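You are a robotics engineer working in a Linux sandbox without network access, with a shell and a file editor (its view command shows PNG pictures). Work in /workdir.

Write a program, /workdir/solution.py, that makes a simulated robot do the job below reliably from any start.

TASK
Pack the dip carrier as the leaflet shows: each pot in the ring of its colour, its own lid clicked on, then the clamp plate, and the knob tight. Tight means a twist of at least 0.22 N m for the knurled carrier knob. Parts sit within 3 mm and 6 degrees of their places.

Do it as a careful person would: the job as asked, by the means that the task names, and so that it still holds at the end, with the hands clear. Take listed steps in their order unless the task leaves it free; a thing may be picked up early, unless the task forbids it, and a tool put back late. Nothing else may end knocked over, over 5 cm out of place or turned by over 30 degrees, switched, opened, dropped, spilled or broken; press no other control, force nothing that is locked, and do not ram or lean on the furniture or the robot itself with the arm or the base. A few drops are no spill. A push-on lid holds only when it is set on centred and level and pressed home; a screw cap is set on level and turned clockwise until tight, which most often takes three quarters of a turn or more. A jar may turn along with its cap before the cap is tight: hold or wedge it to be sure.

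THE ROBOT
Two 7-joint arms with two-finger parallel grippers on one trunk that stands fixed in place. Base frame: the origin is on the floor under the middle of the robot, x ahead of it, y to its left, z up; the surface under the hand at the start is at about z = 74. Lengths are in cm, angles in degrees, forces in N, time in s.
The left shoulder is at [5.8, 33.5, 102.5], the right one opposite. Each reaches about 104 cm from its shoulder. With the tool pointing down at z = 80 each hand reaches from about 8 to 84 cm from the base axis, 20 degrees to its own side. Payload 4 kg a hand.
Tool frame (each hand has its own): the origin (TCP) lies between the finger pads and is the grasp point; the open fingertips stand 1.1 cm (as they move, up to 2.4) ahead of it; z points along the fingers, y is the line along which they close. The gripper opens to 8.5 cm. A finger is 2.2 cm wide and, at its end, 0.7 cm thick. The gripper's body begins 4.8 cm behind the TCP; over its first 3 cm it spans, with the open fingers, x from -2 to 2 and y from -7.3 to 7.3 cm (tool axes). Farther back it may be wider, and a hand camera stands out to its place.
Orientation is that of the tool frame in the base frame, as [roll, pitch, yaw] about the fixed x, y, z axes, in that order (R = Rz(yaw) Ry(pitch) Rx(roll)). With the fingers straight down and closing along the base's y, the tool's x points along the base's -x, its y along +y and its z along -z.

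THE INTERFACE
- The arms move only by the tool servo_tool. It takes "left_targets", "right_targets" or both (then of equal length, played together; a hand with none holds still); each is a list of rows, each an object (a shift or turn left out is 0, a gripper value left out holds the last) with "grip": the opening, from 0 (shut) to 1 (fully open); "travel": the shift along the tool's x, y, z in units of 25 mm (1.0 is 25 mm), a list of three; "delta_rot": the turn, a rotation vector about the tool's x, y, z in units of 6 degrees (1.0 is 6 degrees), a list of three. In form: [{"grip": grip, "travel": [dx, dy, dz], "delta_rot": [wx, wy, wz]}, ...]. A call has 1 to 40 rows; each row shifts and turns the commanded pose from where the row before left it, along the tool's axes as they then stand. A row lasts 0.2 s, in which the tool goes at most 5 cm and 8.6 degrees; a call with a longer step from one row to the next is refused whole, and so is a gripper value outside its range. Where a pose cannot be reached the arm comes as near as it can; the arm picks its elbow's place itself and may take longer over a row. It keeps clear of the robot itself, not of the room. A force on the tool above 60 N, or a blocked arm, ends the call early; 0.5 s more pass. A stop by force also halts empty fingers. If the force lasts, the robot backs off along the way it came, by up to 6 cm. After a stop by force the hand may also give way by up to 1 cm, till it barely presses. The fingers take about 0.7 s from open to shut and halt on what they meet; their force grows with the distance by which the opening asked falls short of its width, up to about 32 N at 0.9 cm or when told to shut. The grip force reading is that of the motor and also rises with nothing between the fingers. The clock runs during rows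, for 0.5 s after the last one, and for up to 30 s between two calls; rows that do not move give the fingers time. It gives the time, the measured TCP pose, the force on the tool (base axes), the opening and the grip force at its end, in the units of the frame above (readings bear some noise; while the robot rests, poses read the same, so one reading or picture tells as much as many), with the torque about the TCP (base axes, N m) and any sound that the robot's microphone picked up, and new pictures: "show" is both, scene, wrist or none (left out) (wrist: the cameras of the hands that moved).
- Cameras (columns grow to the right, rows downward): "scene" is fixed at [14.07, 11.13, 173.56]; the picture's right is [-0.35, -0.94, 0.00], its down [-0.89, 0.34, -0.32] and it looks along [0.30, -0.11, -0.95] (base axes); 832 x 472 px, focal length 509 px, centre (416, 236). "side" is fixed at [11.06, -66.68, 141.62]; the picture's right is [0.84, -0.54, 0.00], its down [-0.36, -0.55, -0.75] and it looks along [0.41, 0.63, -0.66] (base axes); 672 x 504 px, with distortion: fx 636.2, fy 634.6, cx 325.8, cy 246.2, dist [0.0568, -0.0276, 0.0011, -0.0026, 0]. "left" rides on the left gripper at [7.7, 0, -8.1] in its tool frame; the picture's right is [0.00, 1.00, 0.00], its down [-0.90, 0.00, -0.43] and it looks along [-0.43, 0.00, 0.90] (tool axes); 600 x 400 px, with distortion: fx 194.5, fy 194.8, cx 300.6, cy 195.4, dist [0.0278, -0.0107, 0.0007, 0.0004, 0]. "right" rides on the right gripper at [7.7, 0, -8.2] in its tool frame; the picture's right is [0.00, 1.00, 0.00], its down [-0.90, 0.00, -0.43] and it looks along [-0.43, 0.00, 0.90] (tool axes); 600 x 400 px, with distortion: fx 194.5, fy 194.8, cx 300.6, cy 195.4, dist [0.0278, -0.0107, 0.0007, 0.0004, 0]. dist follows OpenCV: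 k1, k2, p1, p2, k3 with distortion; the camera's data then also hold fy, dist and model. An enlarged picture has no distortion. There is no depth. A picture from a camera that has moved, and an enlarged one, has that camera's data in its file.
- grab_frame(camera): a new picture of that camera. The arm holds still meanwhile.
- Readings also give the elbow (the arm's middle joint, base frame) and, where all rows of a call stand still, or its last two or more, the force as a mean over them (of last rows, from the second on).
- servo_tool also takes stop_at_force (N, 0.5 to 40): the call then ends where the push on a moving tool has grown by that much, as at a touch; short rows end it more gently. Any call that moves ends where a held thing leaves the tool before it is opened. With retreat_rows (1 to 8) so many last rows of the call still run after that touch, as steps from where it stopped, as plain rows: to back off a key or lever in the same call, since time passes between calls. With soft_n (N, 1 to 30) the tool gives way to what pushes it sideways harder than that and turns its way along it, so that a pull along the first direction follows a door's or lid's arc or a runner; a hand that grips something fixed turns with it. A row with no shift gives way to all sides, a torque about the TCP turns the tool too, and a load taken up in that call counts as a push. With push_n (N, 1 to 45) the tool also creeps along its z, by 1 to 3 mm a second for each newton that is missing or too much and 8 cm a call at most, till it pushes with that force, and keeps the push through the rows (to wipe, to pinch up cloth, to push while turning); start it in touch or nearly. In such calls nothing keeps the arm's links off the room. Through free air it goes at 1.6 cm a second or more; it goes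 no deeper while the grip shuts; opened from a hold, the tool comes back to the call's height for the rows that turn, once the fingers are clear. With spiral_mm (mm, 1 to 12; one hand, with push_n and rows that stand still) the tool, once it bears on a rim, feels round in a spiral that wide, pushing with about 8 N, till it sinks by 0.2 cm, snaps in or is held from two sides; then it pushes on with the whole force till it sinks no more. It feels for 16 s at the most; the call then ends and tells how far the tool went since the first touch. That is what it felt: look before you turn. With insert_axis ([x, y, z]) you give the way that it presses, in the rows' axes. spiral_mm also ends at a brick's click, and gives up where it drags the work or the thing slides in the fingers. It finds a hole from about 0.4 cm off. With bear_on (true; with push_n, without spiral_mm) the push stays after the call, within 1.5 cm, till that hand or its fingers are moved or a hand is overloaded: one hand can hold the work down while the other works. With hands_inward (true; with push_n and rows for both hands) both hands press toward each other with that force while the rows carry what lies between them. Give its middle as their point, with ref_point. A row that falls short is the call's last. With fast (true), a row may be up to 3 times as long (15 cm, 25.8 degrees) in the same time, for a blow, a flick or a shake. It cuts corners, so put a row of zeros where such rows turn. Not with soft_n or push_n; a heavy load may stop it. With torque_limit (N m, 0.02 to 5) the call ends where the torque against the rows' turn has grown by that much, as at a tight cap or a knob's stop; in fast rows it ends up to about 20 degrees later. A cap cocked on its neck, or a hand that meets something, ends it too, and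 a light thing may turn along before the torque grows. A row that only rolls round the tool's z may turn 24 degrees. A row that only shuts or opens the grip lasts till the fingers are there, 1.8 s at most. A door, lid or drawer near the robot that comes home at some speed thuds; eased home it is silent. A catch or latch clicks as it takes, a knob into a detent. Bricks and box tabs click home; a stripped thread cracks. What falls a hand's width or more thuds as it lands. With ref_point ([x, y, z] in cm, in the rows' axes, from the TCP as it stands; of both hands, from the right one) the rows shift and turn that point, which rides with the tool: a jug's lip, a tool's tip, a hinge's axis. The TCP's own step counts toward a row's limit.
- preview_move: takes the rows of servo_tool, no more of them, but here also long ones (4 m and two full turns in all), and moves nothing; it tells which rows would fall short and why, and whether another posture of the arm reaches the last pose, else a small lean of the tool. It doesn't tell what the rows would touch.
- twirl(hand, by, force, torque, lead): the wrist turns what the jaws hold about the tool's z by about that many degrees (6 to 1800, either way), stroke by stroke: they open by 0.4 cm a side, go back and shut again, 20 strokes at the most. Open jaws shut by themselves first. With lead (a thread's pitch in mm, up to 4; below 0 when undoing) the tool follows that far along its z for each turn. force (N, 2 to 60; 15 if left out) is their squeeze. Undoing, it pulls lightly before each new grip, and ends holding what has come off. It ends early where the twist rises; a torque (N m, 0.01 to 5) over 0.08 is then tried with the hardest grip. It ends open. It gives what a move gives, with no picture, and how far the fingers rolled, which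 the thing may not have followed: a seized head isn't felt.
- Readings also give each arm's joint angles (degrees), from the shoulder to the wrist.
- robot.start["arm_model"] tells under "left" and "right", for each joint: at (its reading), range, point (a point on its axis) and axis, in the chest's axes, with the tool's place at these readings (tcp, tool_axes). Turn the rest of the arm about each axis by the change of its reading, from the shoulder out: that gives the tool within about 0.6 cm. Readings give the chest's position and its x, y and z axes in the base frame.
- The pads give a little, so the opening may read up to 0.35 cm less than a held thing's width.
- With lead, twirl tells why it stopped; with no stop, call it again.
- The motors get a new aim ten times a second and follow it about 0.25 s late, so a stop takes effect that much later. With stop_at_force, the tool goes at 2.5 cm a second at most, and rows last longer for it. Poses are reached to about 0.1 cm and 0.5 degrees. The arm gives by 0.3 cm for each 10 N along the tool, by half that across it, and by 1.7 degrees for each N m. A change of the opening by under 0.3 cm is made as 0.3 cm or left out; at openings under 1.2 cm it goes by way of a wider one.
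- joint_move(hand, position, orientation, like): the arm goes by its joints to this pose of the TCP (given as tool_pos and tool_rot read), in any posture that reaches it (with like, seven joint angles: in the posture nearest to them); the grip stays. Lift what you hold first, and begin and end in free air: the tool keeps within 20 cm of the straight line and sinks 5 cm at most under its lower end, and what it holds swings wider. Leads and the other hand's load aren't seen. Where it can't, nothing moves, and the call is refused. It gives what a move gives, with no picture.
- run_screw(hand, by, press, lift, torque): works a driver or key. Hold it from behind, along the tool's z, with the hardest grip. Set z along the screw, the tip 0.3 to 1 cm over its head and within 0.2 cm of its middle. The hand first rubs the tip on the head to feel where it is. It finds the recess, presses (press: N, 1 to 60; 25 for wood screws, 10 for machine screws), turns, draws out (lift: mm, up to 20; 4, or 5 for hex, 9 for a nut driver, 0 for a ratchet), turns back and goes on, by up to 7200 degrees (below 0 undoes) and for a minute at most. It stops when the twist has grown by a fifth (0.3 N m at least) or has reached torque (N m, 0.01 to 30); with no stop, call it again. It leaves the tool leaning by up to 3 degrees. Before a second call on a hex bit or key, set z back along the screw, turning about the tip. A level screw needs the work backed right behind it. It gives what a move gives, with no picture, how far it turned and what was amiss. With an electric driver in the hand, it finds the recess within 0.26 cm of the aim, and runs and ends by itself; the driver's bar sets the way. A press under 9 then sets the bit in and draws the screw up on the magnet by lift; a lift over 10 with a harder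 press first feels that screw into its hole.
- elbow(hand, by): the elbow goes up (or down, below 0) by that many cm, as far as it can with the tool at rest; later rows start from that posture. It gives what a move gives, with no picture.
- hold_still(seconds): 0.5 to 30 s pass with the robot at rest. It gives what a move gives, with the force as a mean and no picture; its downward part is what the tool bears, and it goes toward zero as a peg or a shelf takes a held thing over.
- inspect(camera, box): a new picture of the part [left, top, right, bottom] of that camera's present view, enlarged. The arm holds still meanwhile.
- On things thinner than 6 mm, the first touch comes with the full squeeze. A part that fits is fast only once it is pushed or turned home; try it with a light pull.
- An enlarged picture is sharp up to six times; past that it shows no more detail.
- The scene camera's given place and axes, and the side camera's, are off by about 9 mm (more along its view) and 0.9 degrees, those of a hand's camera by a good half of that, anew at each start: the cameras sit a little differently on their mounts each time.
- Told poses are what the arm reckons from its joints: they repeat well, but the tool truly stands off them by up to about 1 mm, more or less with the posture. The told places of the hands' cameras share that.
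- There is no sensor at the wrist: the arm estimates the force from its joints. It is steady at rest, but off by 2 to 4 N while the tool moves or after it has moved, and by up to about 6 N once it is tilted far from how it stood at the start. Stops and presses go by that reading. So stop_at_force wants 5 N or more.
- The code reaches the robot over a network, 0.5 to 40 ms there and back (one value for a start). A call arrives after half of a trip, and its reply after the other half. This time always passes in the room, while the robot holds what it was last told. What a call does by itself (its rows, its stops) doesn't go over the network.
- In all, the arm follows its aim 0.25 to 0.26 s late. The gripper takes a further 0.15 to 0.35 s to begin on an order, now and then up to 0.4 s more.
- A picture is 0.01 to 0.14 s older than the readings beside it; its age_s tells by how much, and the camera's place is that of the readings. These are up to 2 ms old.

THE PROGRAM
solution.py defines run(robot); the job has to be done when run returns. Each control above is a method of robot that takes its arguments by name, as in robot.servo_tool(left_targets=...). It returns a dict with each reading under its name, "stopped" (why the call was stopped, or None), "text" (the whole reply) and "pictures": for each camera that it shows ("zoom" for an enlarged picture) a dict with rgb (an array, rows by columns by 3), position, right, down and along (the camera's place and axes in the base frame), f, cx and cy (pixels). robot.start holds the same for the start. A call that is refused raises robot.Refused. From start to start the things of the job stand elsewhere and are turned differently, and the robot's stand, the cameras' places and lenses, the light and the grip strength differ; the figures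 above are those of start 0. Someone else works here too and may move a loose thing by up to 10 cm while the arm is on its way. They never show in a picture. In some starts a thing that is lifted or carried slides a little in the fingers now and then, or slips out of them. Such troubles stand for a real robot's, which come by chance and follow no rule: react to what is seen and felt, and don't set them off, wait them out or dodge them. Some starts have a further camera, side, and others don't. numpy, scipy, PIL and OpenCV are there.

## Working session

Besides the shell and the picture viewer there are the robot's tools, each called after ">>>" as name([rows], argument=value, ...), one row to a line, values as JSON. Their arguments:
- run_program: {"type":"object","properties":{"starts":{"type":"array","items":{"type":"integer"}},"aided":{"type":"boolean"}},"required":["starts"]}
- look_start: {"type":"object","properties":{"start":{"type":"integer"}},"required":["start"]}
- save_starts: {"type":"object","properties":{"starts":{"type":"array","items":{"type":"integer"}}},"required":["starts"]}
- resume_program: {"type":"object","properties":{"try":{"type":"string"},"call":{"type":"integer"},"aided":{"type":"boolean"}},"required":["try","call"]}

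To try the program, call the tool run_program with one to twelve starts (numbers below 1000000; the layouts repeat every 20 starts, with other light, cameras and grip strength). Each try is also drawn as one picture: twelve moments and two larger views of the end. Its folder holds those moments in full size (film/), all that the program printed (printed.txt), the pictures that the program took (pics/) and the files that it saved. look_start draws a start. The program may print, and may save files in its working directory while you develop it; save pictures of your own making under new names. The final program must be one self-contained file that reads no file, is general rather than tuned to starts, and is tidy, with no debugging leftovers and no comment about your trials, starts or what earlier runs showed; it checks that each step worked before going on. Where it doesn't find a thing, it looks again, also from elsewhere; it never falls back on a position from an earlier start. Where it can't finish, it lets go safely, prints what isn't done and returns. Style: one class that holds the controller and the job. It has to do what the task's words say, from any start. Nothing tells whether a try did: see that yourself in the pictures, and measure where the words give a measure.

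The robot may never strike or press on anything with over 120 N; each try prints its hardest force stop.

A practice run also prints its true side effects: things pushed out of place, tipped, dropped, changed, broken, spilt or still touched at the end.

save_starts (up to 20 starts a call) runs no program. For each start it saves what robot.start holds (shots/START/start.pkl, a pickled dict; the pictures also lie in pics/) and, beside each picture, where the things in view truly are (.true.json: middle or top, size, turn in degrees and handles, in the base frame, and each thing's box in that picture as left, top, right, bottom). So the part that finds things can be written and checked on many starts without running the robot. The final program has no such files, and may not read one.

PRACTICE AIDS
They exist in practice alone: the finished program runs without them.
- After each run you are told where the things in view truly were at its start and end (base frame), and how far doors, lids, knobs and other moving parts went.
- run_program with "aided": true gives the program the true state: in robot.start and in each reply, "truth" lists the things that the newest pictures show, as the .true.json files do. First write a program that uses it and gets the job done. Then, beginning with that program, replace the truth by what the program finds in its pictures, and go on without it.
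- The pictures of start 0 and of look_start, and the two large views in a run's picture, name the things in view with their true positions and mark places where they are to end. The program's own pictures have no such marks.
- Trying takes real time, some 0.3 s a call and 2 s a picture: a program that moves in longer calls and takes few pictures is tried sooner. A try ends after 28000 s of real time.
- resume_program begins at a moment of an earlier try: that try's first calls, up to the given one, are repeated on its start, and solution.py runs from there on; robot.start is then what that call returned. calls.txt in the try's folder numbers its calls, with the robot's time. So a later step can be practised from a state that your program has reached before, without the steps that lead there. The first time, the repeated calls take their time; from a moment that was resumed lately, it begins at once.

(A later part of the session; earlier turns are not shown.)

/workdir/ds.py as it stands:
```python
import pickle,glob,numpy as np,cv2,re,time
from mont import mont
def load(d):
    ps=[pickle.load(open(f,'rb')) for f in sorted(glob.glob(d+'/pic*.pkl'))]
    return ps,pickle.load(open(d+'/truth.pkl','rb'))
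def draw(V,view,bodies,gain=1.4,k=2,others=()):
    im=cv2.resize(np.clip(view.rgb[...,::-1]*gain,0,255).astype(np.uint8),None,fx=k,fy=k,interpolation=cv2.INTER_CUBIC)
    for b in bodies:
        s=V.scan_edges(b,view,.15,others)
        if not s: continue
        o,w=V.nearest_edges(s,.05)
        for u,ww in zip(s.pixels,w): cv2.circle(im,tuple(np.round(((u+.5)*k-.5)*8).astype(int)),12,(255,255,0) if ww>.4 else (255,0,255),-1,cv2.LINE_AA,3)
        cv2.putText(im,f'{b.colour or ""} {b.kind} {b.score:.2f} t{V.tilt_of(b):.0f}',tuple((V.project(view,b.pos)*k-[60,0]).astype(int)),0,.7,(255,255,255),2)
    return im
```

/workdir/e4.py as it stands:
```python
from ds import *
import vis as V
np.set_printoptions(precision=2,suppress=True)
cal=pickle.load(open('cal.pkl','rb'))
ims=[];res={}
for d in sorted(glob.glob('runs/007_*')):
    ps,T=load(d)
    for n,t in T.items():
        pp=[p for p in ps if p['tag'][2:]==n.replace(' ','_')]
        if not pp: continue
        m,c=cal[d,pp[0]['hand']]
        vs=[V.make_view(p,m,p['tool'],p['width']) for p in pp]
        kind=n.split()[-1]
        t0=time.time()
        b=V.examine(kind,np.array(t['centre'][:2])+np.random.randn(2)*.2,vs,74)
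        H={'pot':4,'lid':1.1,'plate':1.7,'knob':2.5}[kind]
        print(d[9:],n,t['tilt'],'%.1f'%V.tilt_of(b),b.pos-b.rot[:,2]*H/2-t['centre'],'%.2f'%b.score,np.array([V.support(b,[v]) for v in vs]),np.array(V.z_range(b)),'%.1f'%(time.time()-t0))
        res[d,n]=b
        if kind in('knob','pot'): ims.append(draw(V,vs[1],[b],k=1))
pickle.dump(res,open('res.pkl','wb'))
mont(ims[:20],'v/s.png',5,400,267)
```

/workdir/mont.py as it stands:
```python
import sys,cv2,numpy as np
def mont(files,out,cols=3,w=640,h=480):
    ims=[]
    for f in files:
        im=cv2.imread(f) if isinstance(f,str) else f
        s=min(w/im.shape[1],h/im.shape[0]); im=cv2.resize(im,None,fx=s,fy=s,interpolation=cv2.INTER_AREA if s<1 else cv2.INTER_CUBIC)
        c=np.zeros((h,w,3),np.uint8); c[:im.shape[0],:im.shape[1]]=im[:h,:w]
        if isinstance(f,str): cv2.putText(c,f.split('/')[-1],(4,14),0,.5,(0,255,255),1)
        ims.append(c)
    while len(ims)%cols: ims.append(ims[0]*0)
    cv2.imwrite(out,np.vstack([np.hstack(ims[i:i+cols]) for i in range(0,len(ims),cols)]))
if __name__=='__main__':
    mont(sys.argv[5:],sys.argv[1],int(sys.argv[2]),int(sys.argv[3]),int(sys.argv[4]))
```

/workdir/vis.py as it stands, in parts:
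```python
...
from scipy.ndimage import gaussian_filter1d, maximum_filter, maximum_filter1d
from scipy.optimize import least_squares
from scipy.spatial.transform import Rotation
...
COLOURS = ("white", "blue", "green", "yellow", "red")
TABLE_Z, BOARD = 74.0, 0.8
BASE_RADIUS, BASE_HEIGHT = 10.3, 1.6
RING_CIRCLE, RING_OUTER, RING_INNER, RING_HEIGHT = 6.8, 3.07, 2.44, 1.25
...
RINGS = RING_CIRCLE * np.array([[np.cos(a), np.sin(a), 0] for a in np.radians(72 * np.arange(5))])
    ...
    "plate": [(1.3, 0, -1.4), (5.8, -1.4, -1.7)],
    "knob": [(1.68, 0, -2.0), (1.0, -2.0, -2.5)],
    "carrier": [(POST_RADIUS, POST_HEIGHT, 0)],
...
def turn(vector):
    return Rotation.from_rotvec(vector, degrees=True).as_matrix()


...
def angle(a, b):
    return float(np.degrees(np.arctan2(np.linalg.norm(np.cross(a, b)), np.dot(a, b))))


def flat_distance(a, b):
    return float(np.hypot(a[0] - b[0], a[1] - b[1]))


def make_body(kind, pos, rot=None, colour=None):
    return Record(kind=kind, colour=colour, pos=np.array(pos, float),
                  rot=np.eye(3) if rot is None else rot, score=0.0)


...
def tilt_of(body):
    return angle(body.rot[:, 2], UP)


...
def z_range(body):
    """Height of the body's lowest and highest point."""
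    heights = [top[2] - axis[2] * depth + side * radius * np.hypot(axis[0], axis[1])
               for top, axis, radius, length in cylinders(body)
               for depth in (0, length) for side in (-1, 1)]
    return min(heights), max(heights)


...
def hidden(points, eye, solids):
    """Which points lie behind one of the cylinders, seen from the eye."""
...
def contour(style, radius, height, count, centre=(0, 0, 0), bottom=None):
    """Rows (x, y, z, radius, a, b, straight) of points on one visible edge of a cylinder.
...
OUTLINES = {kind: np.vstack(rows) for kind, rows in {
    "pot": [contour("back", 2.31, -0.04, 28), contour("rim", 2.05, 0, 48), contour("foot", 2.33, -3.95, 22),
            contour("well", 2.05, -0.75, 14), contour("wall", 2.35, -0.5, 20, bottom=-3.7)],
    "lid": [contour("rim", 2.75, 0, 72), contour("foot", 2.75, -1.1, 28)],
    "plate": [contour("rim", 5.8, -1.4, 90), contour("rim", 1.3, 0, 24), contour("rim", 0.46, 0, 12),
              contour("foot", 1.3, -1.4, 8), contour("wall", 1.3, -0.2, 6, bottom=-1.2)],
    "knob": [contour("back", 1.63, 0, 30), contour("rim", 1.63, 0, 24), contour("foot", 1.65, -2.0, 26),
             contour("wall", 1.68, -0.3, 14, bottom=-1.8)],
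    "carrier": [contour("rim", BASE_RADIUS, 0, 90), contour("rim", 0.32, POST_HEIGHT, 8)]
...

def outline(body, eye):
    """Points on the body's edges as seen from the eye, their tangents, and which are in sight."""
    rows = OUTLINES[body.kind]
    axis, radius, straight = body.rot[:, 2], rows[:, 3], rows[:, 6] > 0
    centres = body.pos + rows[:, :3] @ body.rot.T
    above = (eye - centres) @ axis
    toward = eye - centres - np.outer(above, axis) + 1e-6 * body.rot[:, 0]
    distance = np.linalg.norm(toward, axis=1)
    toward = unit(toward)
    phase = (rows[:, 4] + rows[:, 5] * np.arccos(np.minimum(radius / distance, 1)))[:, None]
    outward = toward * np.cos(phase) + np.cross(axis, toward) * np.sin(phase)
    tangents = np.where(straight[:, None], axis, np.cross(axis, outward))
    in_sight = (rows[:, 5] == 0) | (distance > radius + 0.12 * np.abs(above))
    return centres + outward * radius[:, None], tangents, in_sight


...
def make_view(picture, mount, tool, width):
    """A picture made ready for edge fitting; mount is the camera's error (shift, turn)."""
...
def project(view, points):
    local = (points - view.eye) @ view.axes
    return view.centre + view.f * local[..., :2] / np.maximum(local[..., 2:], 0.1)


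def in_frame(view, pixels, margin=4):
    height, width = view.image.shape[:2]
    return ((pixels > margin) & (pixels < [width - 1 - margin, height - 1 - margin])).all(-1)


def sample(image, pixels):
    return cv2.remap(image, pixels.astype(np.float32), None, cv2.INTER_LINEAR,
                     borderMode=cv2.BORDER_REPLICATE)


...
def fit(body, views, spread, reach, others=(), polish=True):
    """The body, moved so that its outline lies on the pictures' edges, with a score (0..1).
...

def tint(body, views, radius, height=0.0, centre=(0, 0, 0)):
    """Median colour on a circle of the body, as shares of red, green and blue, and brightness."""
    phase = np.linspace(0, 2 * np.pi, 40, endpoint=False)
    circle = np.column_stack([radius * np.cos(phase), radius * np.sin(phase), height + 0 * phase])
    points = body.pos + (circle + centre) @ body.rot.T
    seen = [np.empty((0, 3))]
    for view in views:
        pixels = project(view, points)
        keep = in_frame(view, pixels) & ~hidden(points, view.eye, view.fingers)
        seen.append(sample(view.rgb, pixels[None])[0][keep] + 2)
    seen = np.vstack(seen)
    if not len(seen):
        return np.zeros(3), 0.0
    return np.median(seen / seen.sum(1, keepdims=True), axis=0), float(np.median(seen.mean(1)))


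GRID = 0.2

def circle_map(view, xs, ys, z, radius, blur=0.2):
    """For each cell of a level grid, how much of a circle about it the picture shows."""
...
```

```bash
cd /workdir && python3 - <<'E'
s=open('vis.py').read()
s=s.replace('''"lid": [contour("rim", 2.75, 0, 72), contour("foot", 2.75, -1.1, 28)],''','''"lid": [contour("rim", 2.75, -0.08, 72), contour("foot", 2.75, -1.1, 28)],''')
s=s.replace('''    "knob": [contour("back", 1.63, 0, 30), contour("rim", 1.63, 0, 24), contour("foot", 1.65, -2.0, 26),
             contour("wall", 1.68, -0.3, 14, bottom=-1.8)],''','''    "knob": [contour("back", 1.6, -0.22, 24), contour("rim", 1.6, -0.22, 32), contour("foot", 1.7, -1.92, 26),
             contour("wall", 1.72, -0.55, 14, bottom=-1.8)],''')
s=s.replace('contour("back", 2.31, -0.04, 28), contour("rim", 2.05, 0, 48), contour("foot", 2.33, -3.95, 22)','contour("back", 2.29, -0.03, 28), contour("rim", 2.05, 0, 48), contour("foot", 2.34, -3.88, 22)')
s=s.replace('"knob": [(1.68, 0, -2.0), (1.0, -2.0, -2.5)]','"knob": [(1.7, 0, -1.9), (1.0, -1.9, -2.5)]')
open('vis.py','w').write(s)
E
python3 e4.py | grep -E "knob|lid"
```

```text
start1 red dip lid 0 0.3 [-0.11  0.    0.04] 0.88 [0.84 0.91] [74.78 75.91] 0.0
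start1 green dip lid 0 0.4 [-0.11 -0.01  0.01] 0.86 [0.84 0.88] [74.74 75.88] 0.0
start1 white dip lid 0 0.6 [-0.2  -0.02  0.08] 0.92 [0.9  0.95] [74.81 75.96] 0.1
start1 knurled carrier knob 0 0.3 [-0.21 -0.01  0.04] 0.82 [0.74 0.89] [74.78 77.3 ] 0.0
start13 red dip lid 0 0.2 [-0.08 -0.06  0.01] 0.90 [0.86 0.95] [74.75 75.87] 0.0
start13 yellow dip lid 0 0.3 [-0.04 -0.06  0.02] 0.96 [0.96 0.97] [74.76 75.88] 0.0
start13 knurled carrier knob 0 0.3 [-0.08 -0.07  0.04] 0.90 [0.88 0.93] [74.79 77.3 ] 0.0
start14 red dip lid 0 0.7 [ 0.06  0.03 -0.02] 0.90 [0.85 0.94] [74.7  75.86] 0.0
start14 yellow dip lid 0 0.5 [ 0.04 -0.02  0.01] 0.94 [0.93 0.95] [74.74 75.89] 0.0
start14 knurled carrier knob 36 35.6 [0.   0.   0.05] 0.82 [0.81 0.84] [73.95 77.55] 0.3
start17 green dip lid 0 1.2 [ 0.07 -0.17  0.05] 0.77 [0.63 0.92] [74.74 75.95] 0.1
start17 white dip lid 16 15.7 [ 0.01 -0.09 -0.03] 0.96 [0.98 0.95] [73.99 76.54] 0.4
start17 knurled carrier knob 0 0.5 [-0.01 -0.06  0.09] 0.84 [0.79 0.9 ] [74.83 77.35] 0.1
start7 blue dip lid 0 0.8 [ 0.05 -0.04  0.  ] 0.92 [0.89 0.94] [74.71 75.89] 0.1
start7 knurled carrier knob 0 0.5 [ 0.05 -0.01  0.03] 0.88 [0.85 0.92] [74.77 77.3 ] 0.1
start9 yellow dip lid 0 0.6 [-0.06  0.05  0.01] 0.94 [0.9  0.98] [74.73 75.89] 0.0
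start9 green dip lid 0 0.3 [-0.16  0.02  0.04] 0.97 [0.96 0.98] [74.77 75.9 ] 0.1
start9 white dip lid 11 10.6 [-0.06  0.07  0.05] 0.97 [0.95 0.98] [74.  76.1] 0.1
start9 knurled carrier knob 39 39.7 [-0.11  0.12  0.12] 0.89 [0.85 0.93] [74.02 77.67] 0.3
```

```bash
cd /workdir && python3 - <<'E'
s=open('vis.py').read()
s=s[:s.index('LEANS = ')]
s=s.replace("from scipy.optimize import least_squares","from scipy.optimize import least_squares, linear_sum_assignment")
s+='''# ---------------------------------------------------------------- finding parts

# For each kind: radius and height of its plainest circle, and its lean over a board's edge.
CIRCLES = {"pot": (2.2, 4.0, 18), "lid": (2.75, 1.0, 13), "plate": (5.8, 0.3, 5), "knob": (1.6, 2.3, 37)}
# Rough shares of red, green and blue under warm light; they only serve to name the rings.
TINTS = np.array([[.46, .33, .21], [.25, .31, .44], [.31, .51, .18], [.62, .36, .02], [.81, .13, .06]])


def resting(kind, xy, rot, floor):
    """A part with its top over xy and its lowest point at that height."""
    body = make_body(kind, [xy[0], xy[1], 0], rot)
    body.pos[2] = floor - z_range(body)[0]
    return body


def examine(kind, xy, views, table, others=()):
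    """The best fit of a part near xy, upright or leaning over a board's edge."""
    spread = (1, 1, 0.7, 12, 12, 0)
    best = fit(resting(kind, xy, None, table + BOARD / 2), views, spread, 0.7, others)
    if best.score < 0.8:
        for heading in np.radians(np.arange(0, 360, 60)):
            lean = turn(CIRCLES[kind][2] * np.array([np.cos(heading), np.sin(heading), 0]))
            best = max(best, fit(resting(kind, xy, lean, table), views, spread, 0.7, others), key=lambda b: b.score)
    return best


def spot_parts(views, centre, span, carrier, kinds):
    """All loose parts of these kinds that lie within span of the centre, best fits first."""
    table = carrier.pos[2] - BASE_HEIGHT
    xs, ys = (c + np.arange(-span, span, GRID) for c in centre[:2])
    off_carrier = np.hypot(xs[:, None] - carrier.pos[0], ys - carrier.pos[1]) > BASE_RADIUS + 1
    fits = []
    for kind in kinds:
        radius, height, _ = CIRCLES[kind]
        votes = off_carrier * sum(circle_map(v, xs, ys, table + BOARD / 2 + height, radius, 0.3).clip(0) for v in views)
        peaks = np.argwhere((votes == maximum_filter(votes, 15)) & (votes > 0.1))
        for i, j in sorted(peaks, key=lambda p: -votes[tuple(p)])[:4 if kind == "plate" else 14]:
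            body = examine(kind, (xs[i], ys[j]), views, table, [carrier])
            if body.score > 0.2 and abs(z_range(body)[0] - table - BOARD / 2) < 1.0:
                fits.append(body)
    parts = []
    for body in sorted(fits, key=lambda b: -b.score):
        if all(flat_distance(body.pos, other.pos) > CIRCLES[other.kind][0] + 0.5 for other in parts):
            parts.append(body)
    return parts


def ring_tints(carrier, views):
    """For each colour its ring's number and how this camera sees that colour."""
    seen = np.array([tint(carrier, views, 2.8, RING_HEIGHT, ring)[0] for ring in RINGS])
    rings = linear_sum_assignment(np.linalg.norm(TINTS[:, None] - seen, axis=2))[1]
    return rings, seen[rings]
'''
open('vis.py','w').write(s)
E
cat > e8.py <<'E'
from ds import *
import vis as V
np.set_printoptions(precision=2,suppress=True,linewidth=200)
cal=pickle.load(open('cal.pkl','rb'))
for d in sorted(glob.glob('runs/007_*')):
    ps,T=load(d)
    for h,sg in(('right',-1),('left',1)):
        m,c=cal[d,h]
        mk=lambda tag:[V.make_view(p,m,p['tool'],p['width']) for p in ps if p['hand']==h and p['tag']==tag]
        vs=mk('survey'); rings,ref=V.ring_tints(c,mk('carrier'))
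        t0=time.time()
        parts=V.spot_parts(vs,c.pos+[-4,sg*28,0],28,c,list(V.CIRCLES))
        print('==',d[9:],h,rings,'%.1f'%(time.time()-t0))
        hit=set()
        for b in parts:
            n=min(T,key=lambda n:V.flat_distance(T[n]['centre'],b.pos)+99*(n.split()[-1]=='board')); dd=V.flat_distance(T[n]['centre'],b.pos)
            ok=dd<1.2 and n.endswith(b.kind)
            if ok: hit.add(n)
            t,br=V.tint(b,vs,{'pot':2.2,'lid':1.8,'plate':4,'knob':1}[b.kind],{'plate':-1.4}.get(b.kind,0))
            ds=np.linalg.norm(ref-t,axis=1); o=np.argsort(ds)
            if ok or b.score>.3: print('  ' if ok else 'XX',b.kind,'%.2f'%b.score,'t%.0f/%d'%(V.tilt_of(b),T[n]['tilt']),n if dd<3 else b.pos,V.COLOURS[o[0]],ds[o[:2]],'%.0f'%br)
        print('  missing',[n for n in T if n.split()[-1] in V.CIRCLES and (T[n]['centre'][1]-c.pos[1])*sg>0 and n not in hit])
E
python3 e8.py
```

```text
== start1 right [1 0 4 3 2] 25.2
   lid 0.86 t1/0 yellow dip lid yellow [0.03 0.22] 73
   knob 0.80 t3/0 knurled carrier knob white [0.03 0.19] 41
   lid 0.78 t1/0 white dip lid white [0.01 0.19] 159
   plate 0.72 t1/0 clamp plate white [0.03 0.19] 79
   pot 0.68 t2/0 blue dip pot white [0.11 0.12] 69
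   pot 0.60 t21/20 red dip pot red [0.04 0.19] 53
  missing []
== start1 left [1 0 4 3 2] 22.3
   lid 0.80 t2/0 green dip lid green [0.02 0.21] 50
   lid 0.78 t1/0 blue dip lid blue [0.01 0.25] 53
   lid 0.74 t2/0 red dip lid red [0.07 0.26] 56
   pot 0.69 t0/0 white dip pot white [0.03 0.19] 132
   pot 0.62 t1/0 yellow dip pot yellow [0.07 0.16] 93
   pot 0.53 t1/0 green dip pot green [0.06 0.14] 60
XX knob 0.35 t44/0 [45.1  32.41 75.96] white [0.11 0.14] 47
  missing []
== start13 right [1 0 4 3 2] 19.6
   lid 0.90 t1/0 yellow dip lid yellow [0.02 0.24] 82
   knob 0.87 t0/0 knurled carrier knob white [0.06 0.2 ] 35
   lid 0.81 t1/1 white dip lid white [0.03 0.19] 165
   plate 0.79 t1/0 clamp plate white [0.05 0.2 ] 80
   pot 0.68 t19/18 blue dip pot white [0.04 0.2 ] 69
   pot 0.66 t1/0 red dip pot red [0.09 0.19] 72
  missing []
== start13 left [1 0 4 3 2] 17.6
   lid 0.85 t1/0 blue dip lid blue [0.   0.26] 64
   lid 0.85 t2/0 red dip lid red [0.06 0.26] 63
   lid 0.84 t1/0 green dip lid green [0.02 0.2 ] 54
   pot 0.69 t0/0 white dip pot white [0.03 0.19] 140
   pot 0.68 t0/0 yellow dip pot yellow [0.07 0.16] 94
   pot 0.58 t1/0 green dip pot green [0.06 0.13] 65
  missing []
== start14 right [1 0 4 3 2] 15.7
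   lid 0.82 t1/0 yellow dip lid yellow [0.04 0.21] 68
   lid 0.75 t1/0 white dip lid white [0.01 0.19] 158
   plate 0.73 t0/0 clamp plate white [0.01 0.2 ] 74
   knob 0.69 t29/36 knurled carrier knob white [0.06 0.15] 33
   pot 0.65 t16/16 red dip pot red [0.09 0.15] 61
   pot 0.62 t1/0 blue dip pot blue [0.08 0.17] 69
  missing []
== start14 left [1 0 4 3 2] 14.7
   lid 0.80 t2/0 red dip lid red [0.08 0.27] 60
   lid 0.77 t2/0 green dip lid green [0.02 0.21] 51
   lid 0.75 t1/0 blue dip lid blue [0.01 0.25] 58
   pot 0.63 t0/0 white dip pot white [0.02 0.19] 131
   pot 0.61 t1/0 yellow dip pot yellow [0.07 0.16] 94
   pot 0.50 t2/0 green dip pot green [0.06 0.13] 60
  missing []
== start17 right [1 0 4 3 2] 12.2
   lid 0.91 t1/0 yellow dip lid yellow [0.03 0.22] 99
   lid 0.89 t16/16 white dip lid white [0.01 0.18] 192
   plate 0.80 t1/0 clamp plate white [0.03 0.19] 101
   knob 0.80 t1/0 knurled carrier knob white [0.02 0.19] 57
   pot 0.67 t0/0 blue dip pot blue [0.07 0.16] 79
   pot 0.67 t16/16 red dip pot red [0.11 0.16] 106
XX knob 0.37 t37/0 [ 69.29 -20.87  77.33] white [0.07 0.16] 61
  missing []
== start17 left [1 0 4 3 2] 12.1
   lid 0.89 t1/0 red dip lid red [0.05 0.25] 75
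   lid 0.87 t1/0 green dip lid green [0.01 0.2 ] 60
   lid 0.84 t1/0 blue dip lid blue [0.01 0.26] 67
   pot 0.78 t0/0 white dip pot white [0.03 0.18] 158
   pot 0.66 t0/0 yellow dip pot yellow [0.08 0.15] 119
   pot 0.60 t1/0 green dip pot green [0.06 0.14] 74
  missing []
== start7 right [1 0 4 3 2] 11.6
   lid 0.93 t1/0 yellow dip lid yellow [0.02 0.21] 86
   knob 0.89 t1/0 knurled carrier knob white [0.04 0.19] 35
   lid 0.86 t0/0 white dip lid white [0.01 0.19] 175
   plate 0.78 t1/0 clamp plate white [0.03 0.2 ] 87
   pot 0.69 t18/17 blue dip pot white [0.06 0.16] 78
   pot 0.68 t0/0 red dip pot red [0.03 0.19] 69
XX knob 0.35 t37/0 [73.95 -9.22 77.18] white [0.11 0.15] 44
  missing []
== start7 left [1 0 4 3 2] 11.8
   lid 0.86 t0/0 green dip lid green [0.01 0.21] 52
   lid 0.86 t1/0 red dip lid red [0.09 0.27] 61
   lid 0.80 t0/0 blue dip lid blue [0.01 0.25] 60
   pot 0.76 t0/0 white dip pot white [0.03 0.19] 146
   pot 0.65 t0/0 yellow dip pot yellow [0.07 0.16] 101
   pot 0.60 t1/0 green dip pot green [0.06 0.13] 67
XX knob 0.49 t42/0 [74.18  7.29 76.47] red [0.05 0.18] 39
  missing []
== start9 right [2 1 0 4 3] 11.4
   lid 0.89 t1/0 yellow dip lid yellow [0.02 0.22] 98
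   lid 0.80 t10/11 white dip lid white [0.02 0.19] 181
   plate 0.78 t1/0 clamp plate white [0.01 0.21] 89
   pot 0.67 t1/0 red dip pot red [0.11 0.19] 84
   knob 0.66 t32/39 knurled carrier knob white [0.07 0.18] 40
   pot 0.62 t0/0 blue dip pot blue [0.1  0.16] 71
XX knob 0.51 t59/0 [ 66.98 -16.21  76.37] red [0.08 0.18] 39
XX pot 0.33 t15/0 [ 68.9  -13.31  79.25] white [0.02 0.21] 50
  missing []
== start9 left [2 1 0 4 3] 10.9
   lid 0.87 t1/0 green dip lid green [0.01 0.2 ] 59
   lid 0.87 t1/0 blue dip lid blue [0.02 0.24] 70
   lid 0.86 t2/0 red dip lid red [0.04 0.26] 70
   pot 0.70 t0/0 yellow dip pot yellow [0.09 0.17] 109
   pot 0.68 t1/0 white dip pot white [0.01 0.19] 141
   pot 0.62 t1/0 green dip pot green [0.07 0.12] 77
  missing []
```

```bash
cd /workdir && python3 - <<'E'
s=open('vis.py').read()
a=s.index('def tint(body'); b=s.index('GRID = 0.2')
s=s[:a]+'''def tint(body, views, patch):
    """Median colour of a patch of the body, as shares of red, green and blue."""
    seen = [np.empty((0, 3))]
    for view in views:
        points, _, keep = outline(body, view.eye, patch)
        pixels = project(view, points)
        keep &= in_frame(view, pixels) & ~hidden(points, view.eye, view.fingers)
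        seen.append(sample(view.rgb, pixels[None])[0][keep] + 2)
    seen = np.vstack(seen)
    return np.median(seen / seen.sum(1, keepdims=True), axis=0) if len(seen) else np.zeros(3)


'''+s[b:]
s=s.replace('''def outline(body, eye):''','''def outline(body, eye, rows=None):''').replace("    rows = OUTLINES[body.kind]\n","    rows = OUTLINES[body.kind] if rows is None else rows\n")
s=s.replace('tint(carrier, views, 2.8, RING_HEIGHT, ring)[0]','tint(carrier, views, contour("rim", 2.8, RING_HEIGHT, 40, ring))')
open('vis.py','w').write(s)
E
cat > e9.py <<'E'
from ds import *
import vis as V
np.set_printoptions(precision=2,suppress=True,linewidth=200)
cal=pickle.load(open('cal.pkl','rb'))
P={'wall':np.vstack([V.contour('foot',2.35,z,12) for z in(-.8,-1.6,-2.4,-3.2)]),'inner':V.contour('well',2.05,-.35,20),'dip':V.contour('rim',1,-.75,20)}
P['wall'][:,5]*=.7
R={}
for d in sorted(glob.glob('runs/007_*')):
    ps,T=load(d)
    for h,sg in(('right',-1),('left',1)):
        m,c=cal[d,h]
        mk=lambda tag:[V.make_view(p,m,p['tool'],p['width']) for p in ps if p['hand']==h and p['tag']==tag]
        vs=mk('survey'); rings,ref=V.ring_tints(c,mk('carrier'))
        for n,t in T.items():
            if n.endswith('pot') and (t['centre'][1]-c.pos[1])*sg>0:
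                b=V.examine('pot',t['centre'],vs,74)
                for k,p in P.items():
                    tt=V.tint(b,vs,p); ds=np.linalg.norm(ref-tt,axis=1); i=V.COLOURS.index(n.split()[0])
                    R.setdefault((k,n),[]).append((ds[i],np.delete(ds,i).min()))
for k in sorted(R): print(k,np.array(R[k]).T.ravel())
E
python3 e9.py
```

```text
('dip', 'blue dip pot') [0.25 0.3  0.26 0.25 0.26 0.26 0.02 0.05 0.01 0.02 0.04 0.  ]
('dip', 'green dip pot') [0.18 0.19 0.19 0.18 0.19 0.18 0.14 0.13 0.13 0.14 0.13 0.15]
('dip', 'red dip pot') [0.13 0.06 0.07 0.05 0.11 0.04 0.33 0.29 0.25 0.27 0.29 0.24]
('dip', 'white dip pot') [0.21 0.17 0.2  0.21 0.2  0.22 0.12 0.13 0.12 0.12 0.12 0.14]
('dip', 'yellow dip pot') [0.06 0.08 0.08 0.07 0.07 0.06 0.19 0.2  0.2  0.2  0.19 0.2 ]
('inner', 'blue dip pot') [0.18 0.17 0.16 0.16 0.14 0.16 0.05 0.08 0.09 0.07 0.09 0.1 ]
('inner', 'green dip pot') [0.14 0.13 0.13 0.14 0.12 0.08 0.23 0.23 0.23 0.23 0.22 0.21]
('inner', 'red dip pot') [0.23 0.2  0.17 0.24 0.26 0.09 0.43 0.42 0.37 0.45 0.44 0.3 ]
('inner', 'white dip pot') [0.05 0.04 0.03 0.05 0.05 0.06 0.19 0.19 0.2  0.19 0.18 0.21]
('inner', 'yellow dip pot') [0.06 0.07 0.08 0.07 0.07 0.05 0.18 0.2  0.19 0.19 0.19 0.2 ]
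('wall', 'blue dip pot') [0.07 0.04 0.06 0.04 0.01 0.06 0.16 0.21 0.2  0.18 0.22 0.21]
('wall', 'green dip pot') [0.12 0.11 0.1  0.12 0.09 0.1  0.1  0.11 0.12 0.1  0.13 0.12]
('wall', 'red dip pot') [0.04 0.16 0.04 0.17 0.14 0.09 0.18 0.16 0.2  0.15 0.12 0.16]
('wall', 'white dip pot') [0.02 0.01 0.02 0.02 0.01 0.01 0.19 0.19 0.18 0.18 0.19 0.19]
('wall', 'yellow dip pot') [0.11 0.11 0.12 0.13 0.13 0.18 0.13 0.12 0.12 0.1  0.11 0.08]
```

```bash
cd /workdir && cat > e9.py <<'E'
from ds import *
import vis as V
np.set_printoptions(precision=2,suppress=True,linewidth=200)
cal=pickle.load(open('cal.pkl','rb'))
P={'wall':np.vstack([V.contour('foot',2.35,z,12) for z in(-.8,-1.6,-2.4,-3.2)]),'inner':V.contour('well',2.05,-.35,20),'rim':V.contour('rim',2.2,0,20)}
P['wall'][:,5]*=.7
R={}
def hs(t,w):
    c=t/w; c/=c.sum(); z=c@np.exp(2j*np.pi*np.arange(3)/3); return np.degrees(np.angle(z)),abs(z)
for d in sorted(glob.glob('runs/007_*')):
    ps,T=load(d)
    for h,sg in(('right',-1),('left',1)):
        m,c=cal[d,h]
        mk=lambda tag:[V.make_view(p,m,p['tool'],p['width']) for p in ps if p['hand']==h and p['tag']==tag]
        vs=mk('survey'); rings,ref=V.ring_tints(c,mk('carrier'))
        for i,cn in enumerate(V.COLOURS): 
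            if h=='left': R.setdefault(('ref',cn),[]).append(hs(ref[i],ref[0]))
        for n,t in T.items():
            if n.endswith('pot') and (t['centre'][1]-c.pos[1])*sg>0:
                b=V.examine('pot',t['centre'],vs,74)
                for k,p in P.items():
                    R.setdefault((k,n),[]).append(hs(V.tint(b,vs,p),ref[0]))
for k in sorted(R): print(k,np.array(R[k])[:,0].round(),np.array(R[k])[:,1])
E
python3 e9.py
```

```text
('inner', 'blue dip pot') [-129. -128. -132. -131. -131. -132.] [0.08 0.11 0.13 0.1  0.12 0.14]
('inner', 'green dip pot') [ 89.  92.  92.  90.  90. 100.] [0.37 0.35 0.35 0.37 0.34 0.3 ]
('inner', 'red dip pot') [1. 2. 2. 1. 2. 2.] [0.77 0.8  0.66 0.82 0.81 0.55]
('inner', 'white dip pot') [34. 31. 29. 29. 33. 32.] [0.06 0.06 0.04 0.06 0.07 0.07]
('inner', 'yellow dip pot') [41. 43. 42. 43. 43. 43.] [0.47 0.48 0.47 0.48 0.47 0.49]
('ref', 'blue') [-138. -137. -138. -137. -138. -139.] [0.31 0.32 0.3  0.31 0.3  0.27]
('ref', 'green') [124. 126. 124. 125. 123. 122.] [0.23 0.22 0.22 0.22 0.23 0.23]
('ref', 'red') [4. 3. 4. 3. 4. 4.] [0.4  0.4  0.39 0.4  0.4  0.44]
('ref', 'white') [126. 126. 126. 126. 126. 126.] [0. 0. 0. 0. 0. 0.]
('ref', 'yellow') [47. 48. 47. 48. 48. 48.] [0.38 0.37 0.37 0.38 0.37 0.42]
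('rim', 'blue dip pot') [-135. -120. -136. -137. -129. -136.] [0.15 0.06 0.23 0.2  0.09 0.22]
('rim', 'green dip pot') [131. 128. 125. 133. 125. 122.] [0.15 0.15 0.15 0.15 0.15 0.15]
('rim', 'red dip pot') [ 8.  4. 11.  3.  6. -2.] [0.37 0.36 0.29 0.27 0.38 0.25]
('rim', 'white dip pot') [-138. -138. -139. -139. -142. -168.] [0.04 0.04 0.03 0.04 0.04 0.01]
('rim', 'yellow dip pot') [48. 48. 47. 50. 48. 48.] [0.26 0.25 0.25 0.23 0.26 0.26]
('wall', 'blue dip pot') [-139. -138. -139. -140. -138. -138.] [0.21 0.26 0.25 0.23 0.27 0.26]
('wall', 'green dip pot') [170. 160. 162. 174. 156. 156.] [0.1  0.11 0.13 0.11 0.14 0.13]
('wall', 'red dip pot') [ 6.  7.  1. -0. 16.  9.] [0.35 0.27 0.33 0.2  0.23 0.29]
('wall', 'white dip pot') [-150. -149. -160. -150. -161.   57.] [0.03 0.01 0.02 0.03 0.02 0.02]
('wall', 'yellow dip pot') [53. 52. 52. 54. 55. 49.] [0.21 0.19 0.18 0.15 0.17 0.12]
```

```bash
cd /workdir && ls shots/0 shots/0/pics; cat > e10.py <<'E'
import json,glob,numpy as np
for s in range(20):
    T={}
    for f in glob.glob(f'shots/{s}/**/*.true.json',recursive=True):
        j=json.load(open(f)); j=j if isinstance(j,list) else j.get('things',j)
        for t in j: T[t['name']]=t
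    c=np.array(T['slate dip carrier']['centre']); L=T.get('dip carrier leaflet')
    print(s,c[:2],'leaf',np.round(np.array(L['centre'][:2])-c[:2]),L['yaw'],[(n.replace(' dip','').replace('knurled carrier ',''),t['tilt'],*np.round(np.array(t['centre'][:2])-c[:2]).astype(int).tolist()) for n,t in T.items() if n.split()[-1] in('pot','lid','knob','plate') and (t['tilt']>1 or t['foot_top_z'][0]<74.5)], [n for n in T if n.split()[-1] not in('pot','lid','knob','plate','board','leaflet','carrier')],len(T))
E
python3 e10.py
```

```text
shots/0:
pics
start.pkl

shots/0/pics:
000_left.json
000_left.png
000_left.true.json
000_right.json
000_right.png
000_right.true.json
000_scene.json
000_scene.png
000_scene.true.json
000_side.json
000_side.png
000_side.true.json
0 [43.4  0.9] leaf [34. -8.] -85.0 [] [] 16
1 [52.6  1.1] leaf [32.  1.] -79.0 [('red pot', 20, -16, -16)] [] 16
2 [51.7  1.4] leaf [31.  2.] -94.0 [('knob', 0, -17, -30)] [] 16
3 [42.8  1. ] leaf [28. -4.] -85.0 [('white lid', 0, -19, -22)] [] 16Traceback (most recent call last):
  File "/workdir/e10.py", line 8, in <module>
    print(s,c[:2],'leaf',np.round(np.array(L['centre'][:2])-c[:2]),L['yaw'],[(n.replace(' dip','').replace('knurled carrier ',''),t['tilt'],*np.round(np.array(t['centre'][:2])-c[:2]).astype(int).tolist()) for n,t in T.items() if n.split()[-1] in('pot','lid','knob','plate') and (t['tilt']>1 or t['foot_top_z'][0]<74.5)], [n for n in T if n.split()[-1] not in('pot','lid','knob','plate','board','leaflet','carrier')],len(T))
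                                           ~^^^^^^^^^^
TypeError: 'NoneType' object is not subscriptable
```

```bash
cd /workdir && sed -i "s/L=T.get('dip carrier leaflet')/L=T.get('dip carrier leaflet',dict(centre=[0,0],yaw=None))/" e10.py && python3 e10.py; cat runs/007_start1/printed.txt | tail -30
```

```text
0 [43.4  0.9] leaf [34. -8.] -85.0 [] [] 16
1 [52.6  1.1] leaf [32.  1.] -79.0 [('red pot', 20, -16, -16)] [] 16
2 [51.7  1.4] leaf [31.  2.] -94.0 [('knob', 0, -17, -30)] [] 16
3 [42.8  1. ] leaf [28. -4.] -85.0 [('white lid', 0, -19, -22)] [] 16
4 [52.8  1. ] leaf [-53.  -1.] None [('knob', 0, -19, -26)] [] 15
5 [45.5  1. ] leaf [28.  0.] -84.0 [('white lid', 0, 7, -43)] [] 16
6 [45.9 -3.6] leaf [31.  5.] -85.0 [('red pot', 17, -14, -16)] [] 16
7 [52.8  1. ] leaf [29.  2.] -94.0 [('blue pot', 17, 5, -39)] [] 16
8 [42.   6.1] leaf [ 30. -10.] -88.0 [('red pot', 17, -15, -15), ('blue pot', 0, -18, -33)] [] 16
9 [47.1 -4. ] leaf [27.  2.] -81.0 [('white lid', 11, -21, -27), ('knob', 39, -5, -39)] [] 16
10 [52.8  1. ] leaf [ 30. -11.] -97.0 [('blue pot', 0, -17, -26)] [] 16
11 [54.2  6. ] leaf [-54.  -6.] None [] [] 15
12 [41.4 -3.9] leaf [30. -2.] -86.0 [] [] 16
13 [43.   1.4] leaf [32. -2.] -81.0 [('blue pot', 18, 11, -39)] [] 16
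14 [54.2  5.6] leaf [30.  4.] -80.0 [('red pot', 16, 15, -30), ('knob', 36, 10, -38)] [] 16
15 [42.8  1. ] leaf [30.  9.] -97.0 [] [] 16
16 [42.8 -4. ] leaf [31.  3.] -102.0 [] [] 16
17 [47.8 -4. ] leaf [-48.   4.] None [('red pot', 16, -16, -19), ('white lid', 16, 4, -39)] [] 15
18 [49.6 -3.9] leaf [29. -8.] -102.0 [('blue pot', 0, -20, -26)] [] 16
19 [52.8 -9. ] leaf [-53.   9.] None [] [] 15
right [20.7, 46.5, -27.1, 70.5, 21.0, 67.5, 71.6] [34.59, -22.93, 131.61] [53.65 -0.62 88.94]
right [-68.2, 16.0, -67.9, 107.8, 15.8, 66.8, 174.8] [9.19, -43.61, 143.1] [ 38.03 -40.06  99.97]
left [7.1, 76.2, -97.1, 67.5, 79.8, 101.7, 163.5] [46.6, 29.2, 113.09] [53.58 -0.62 89.12]
left [-64.1, 57.0, -113.0, 107.3, 51.2, 98.8, 127.1] [20.01, 65.1, 125.89] [ 38.13  40.01 100.15]
```

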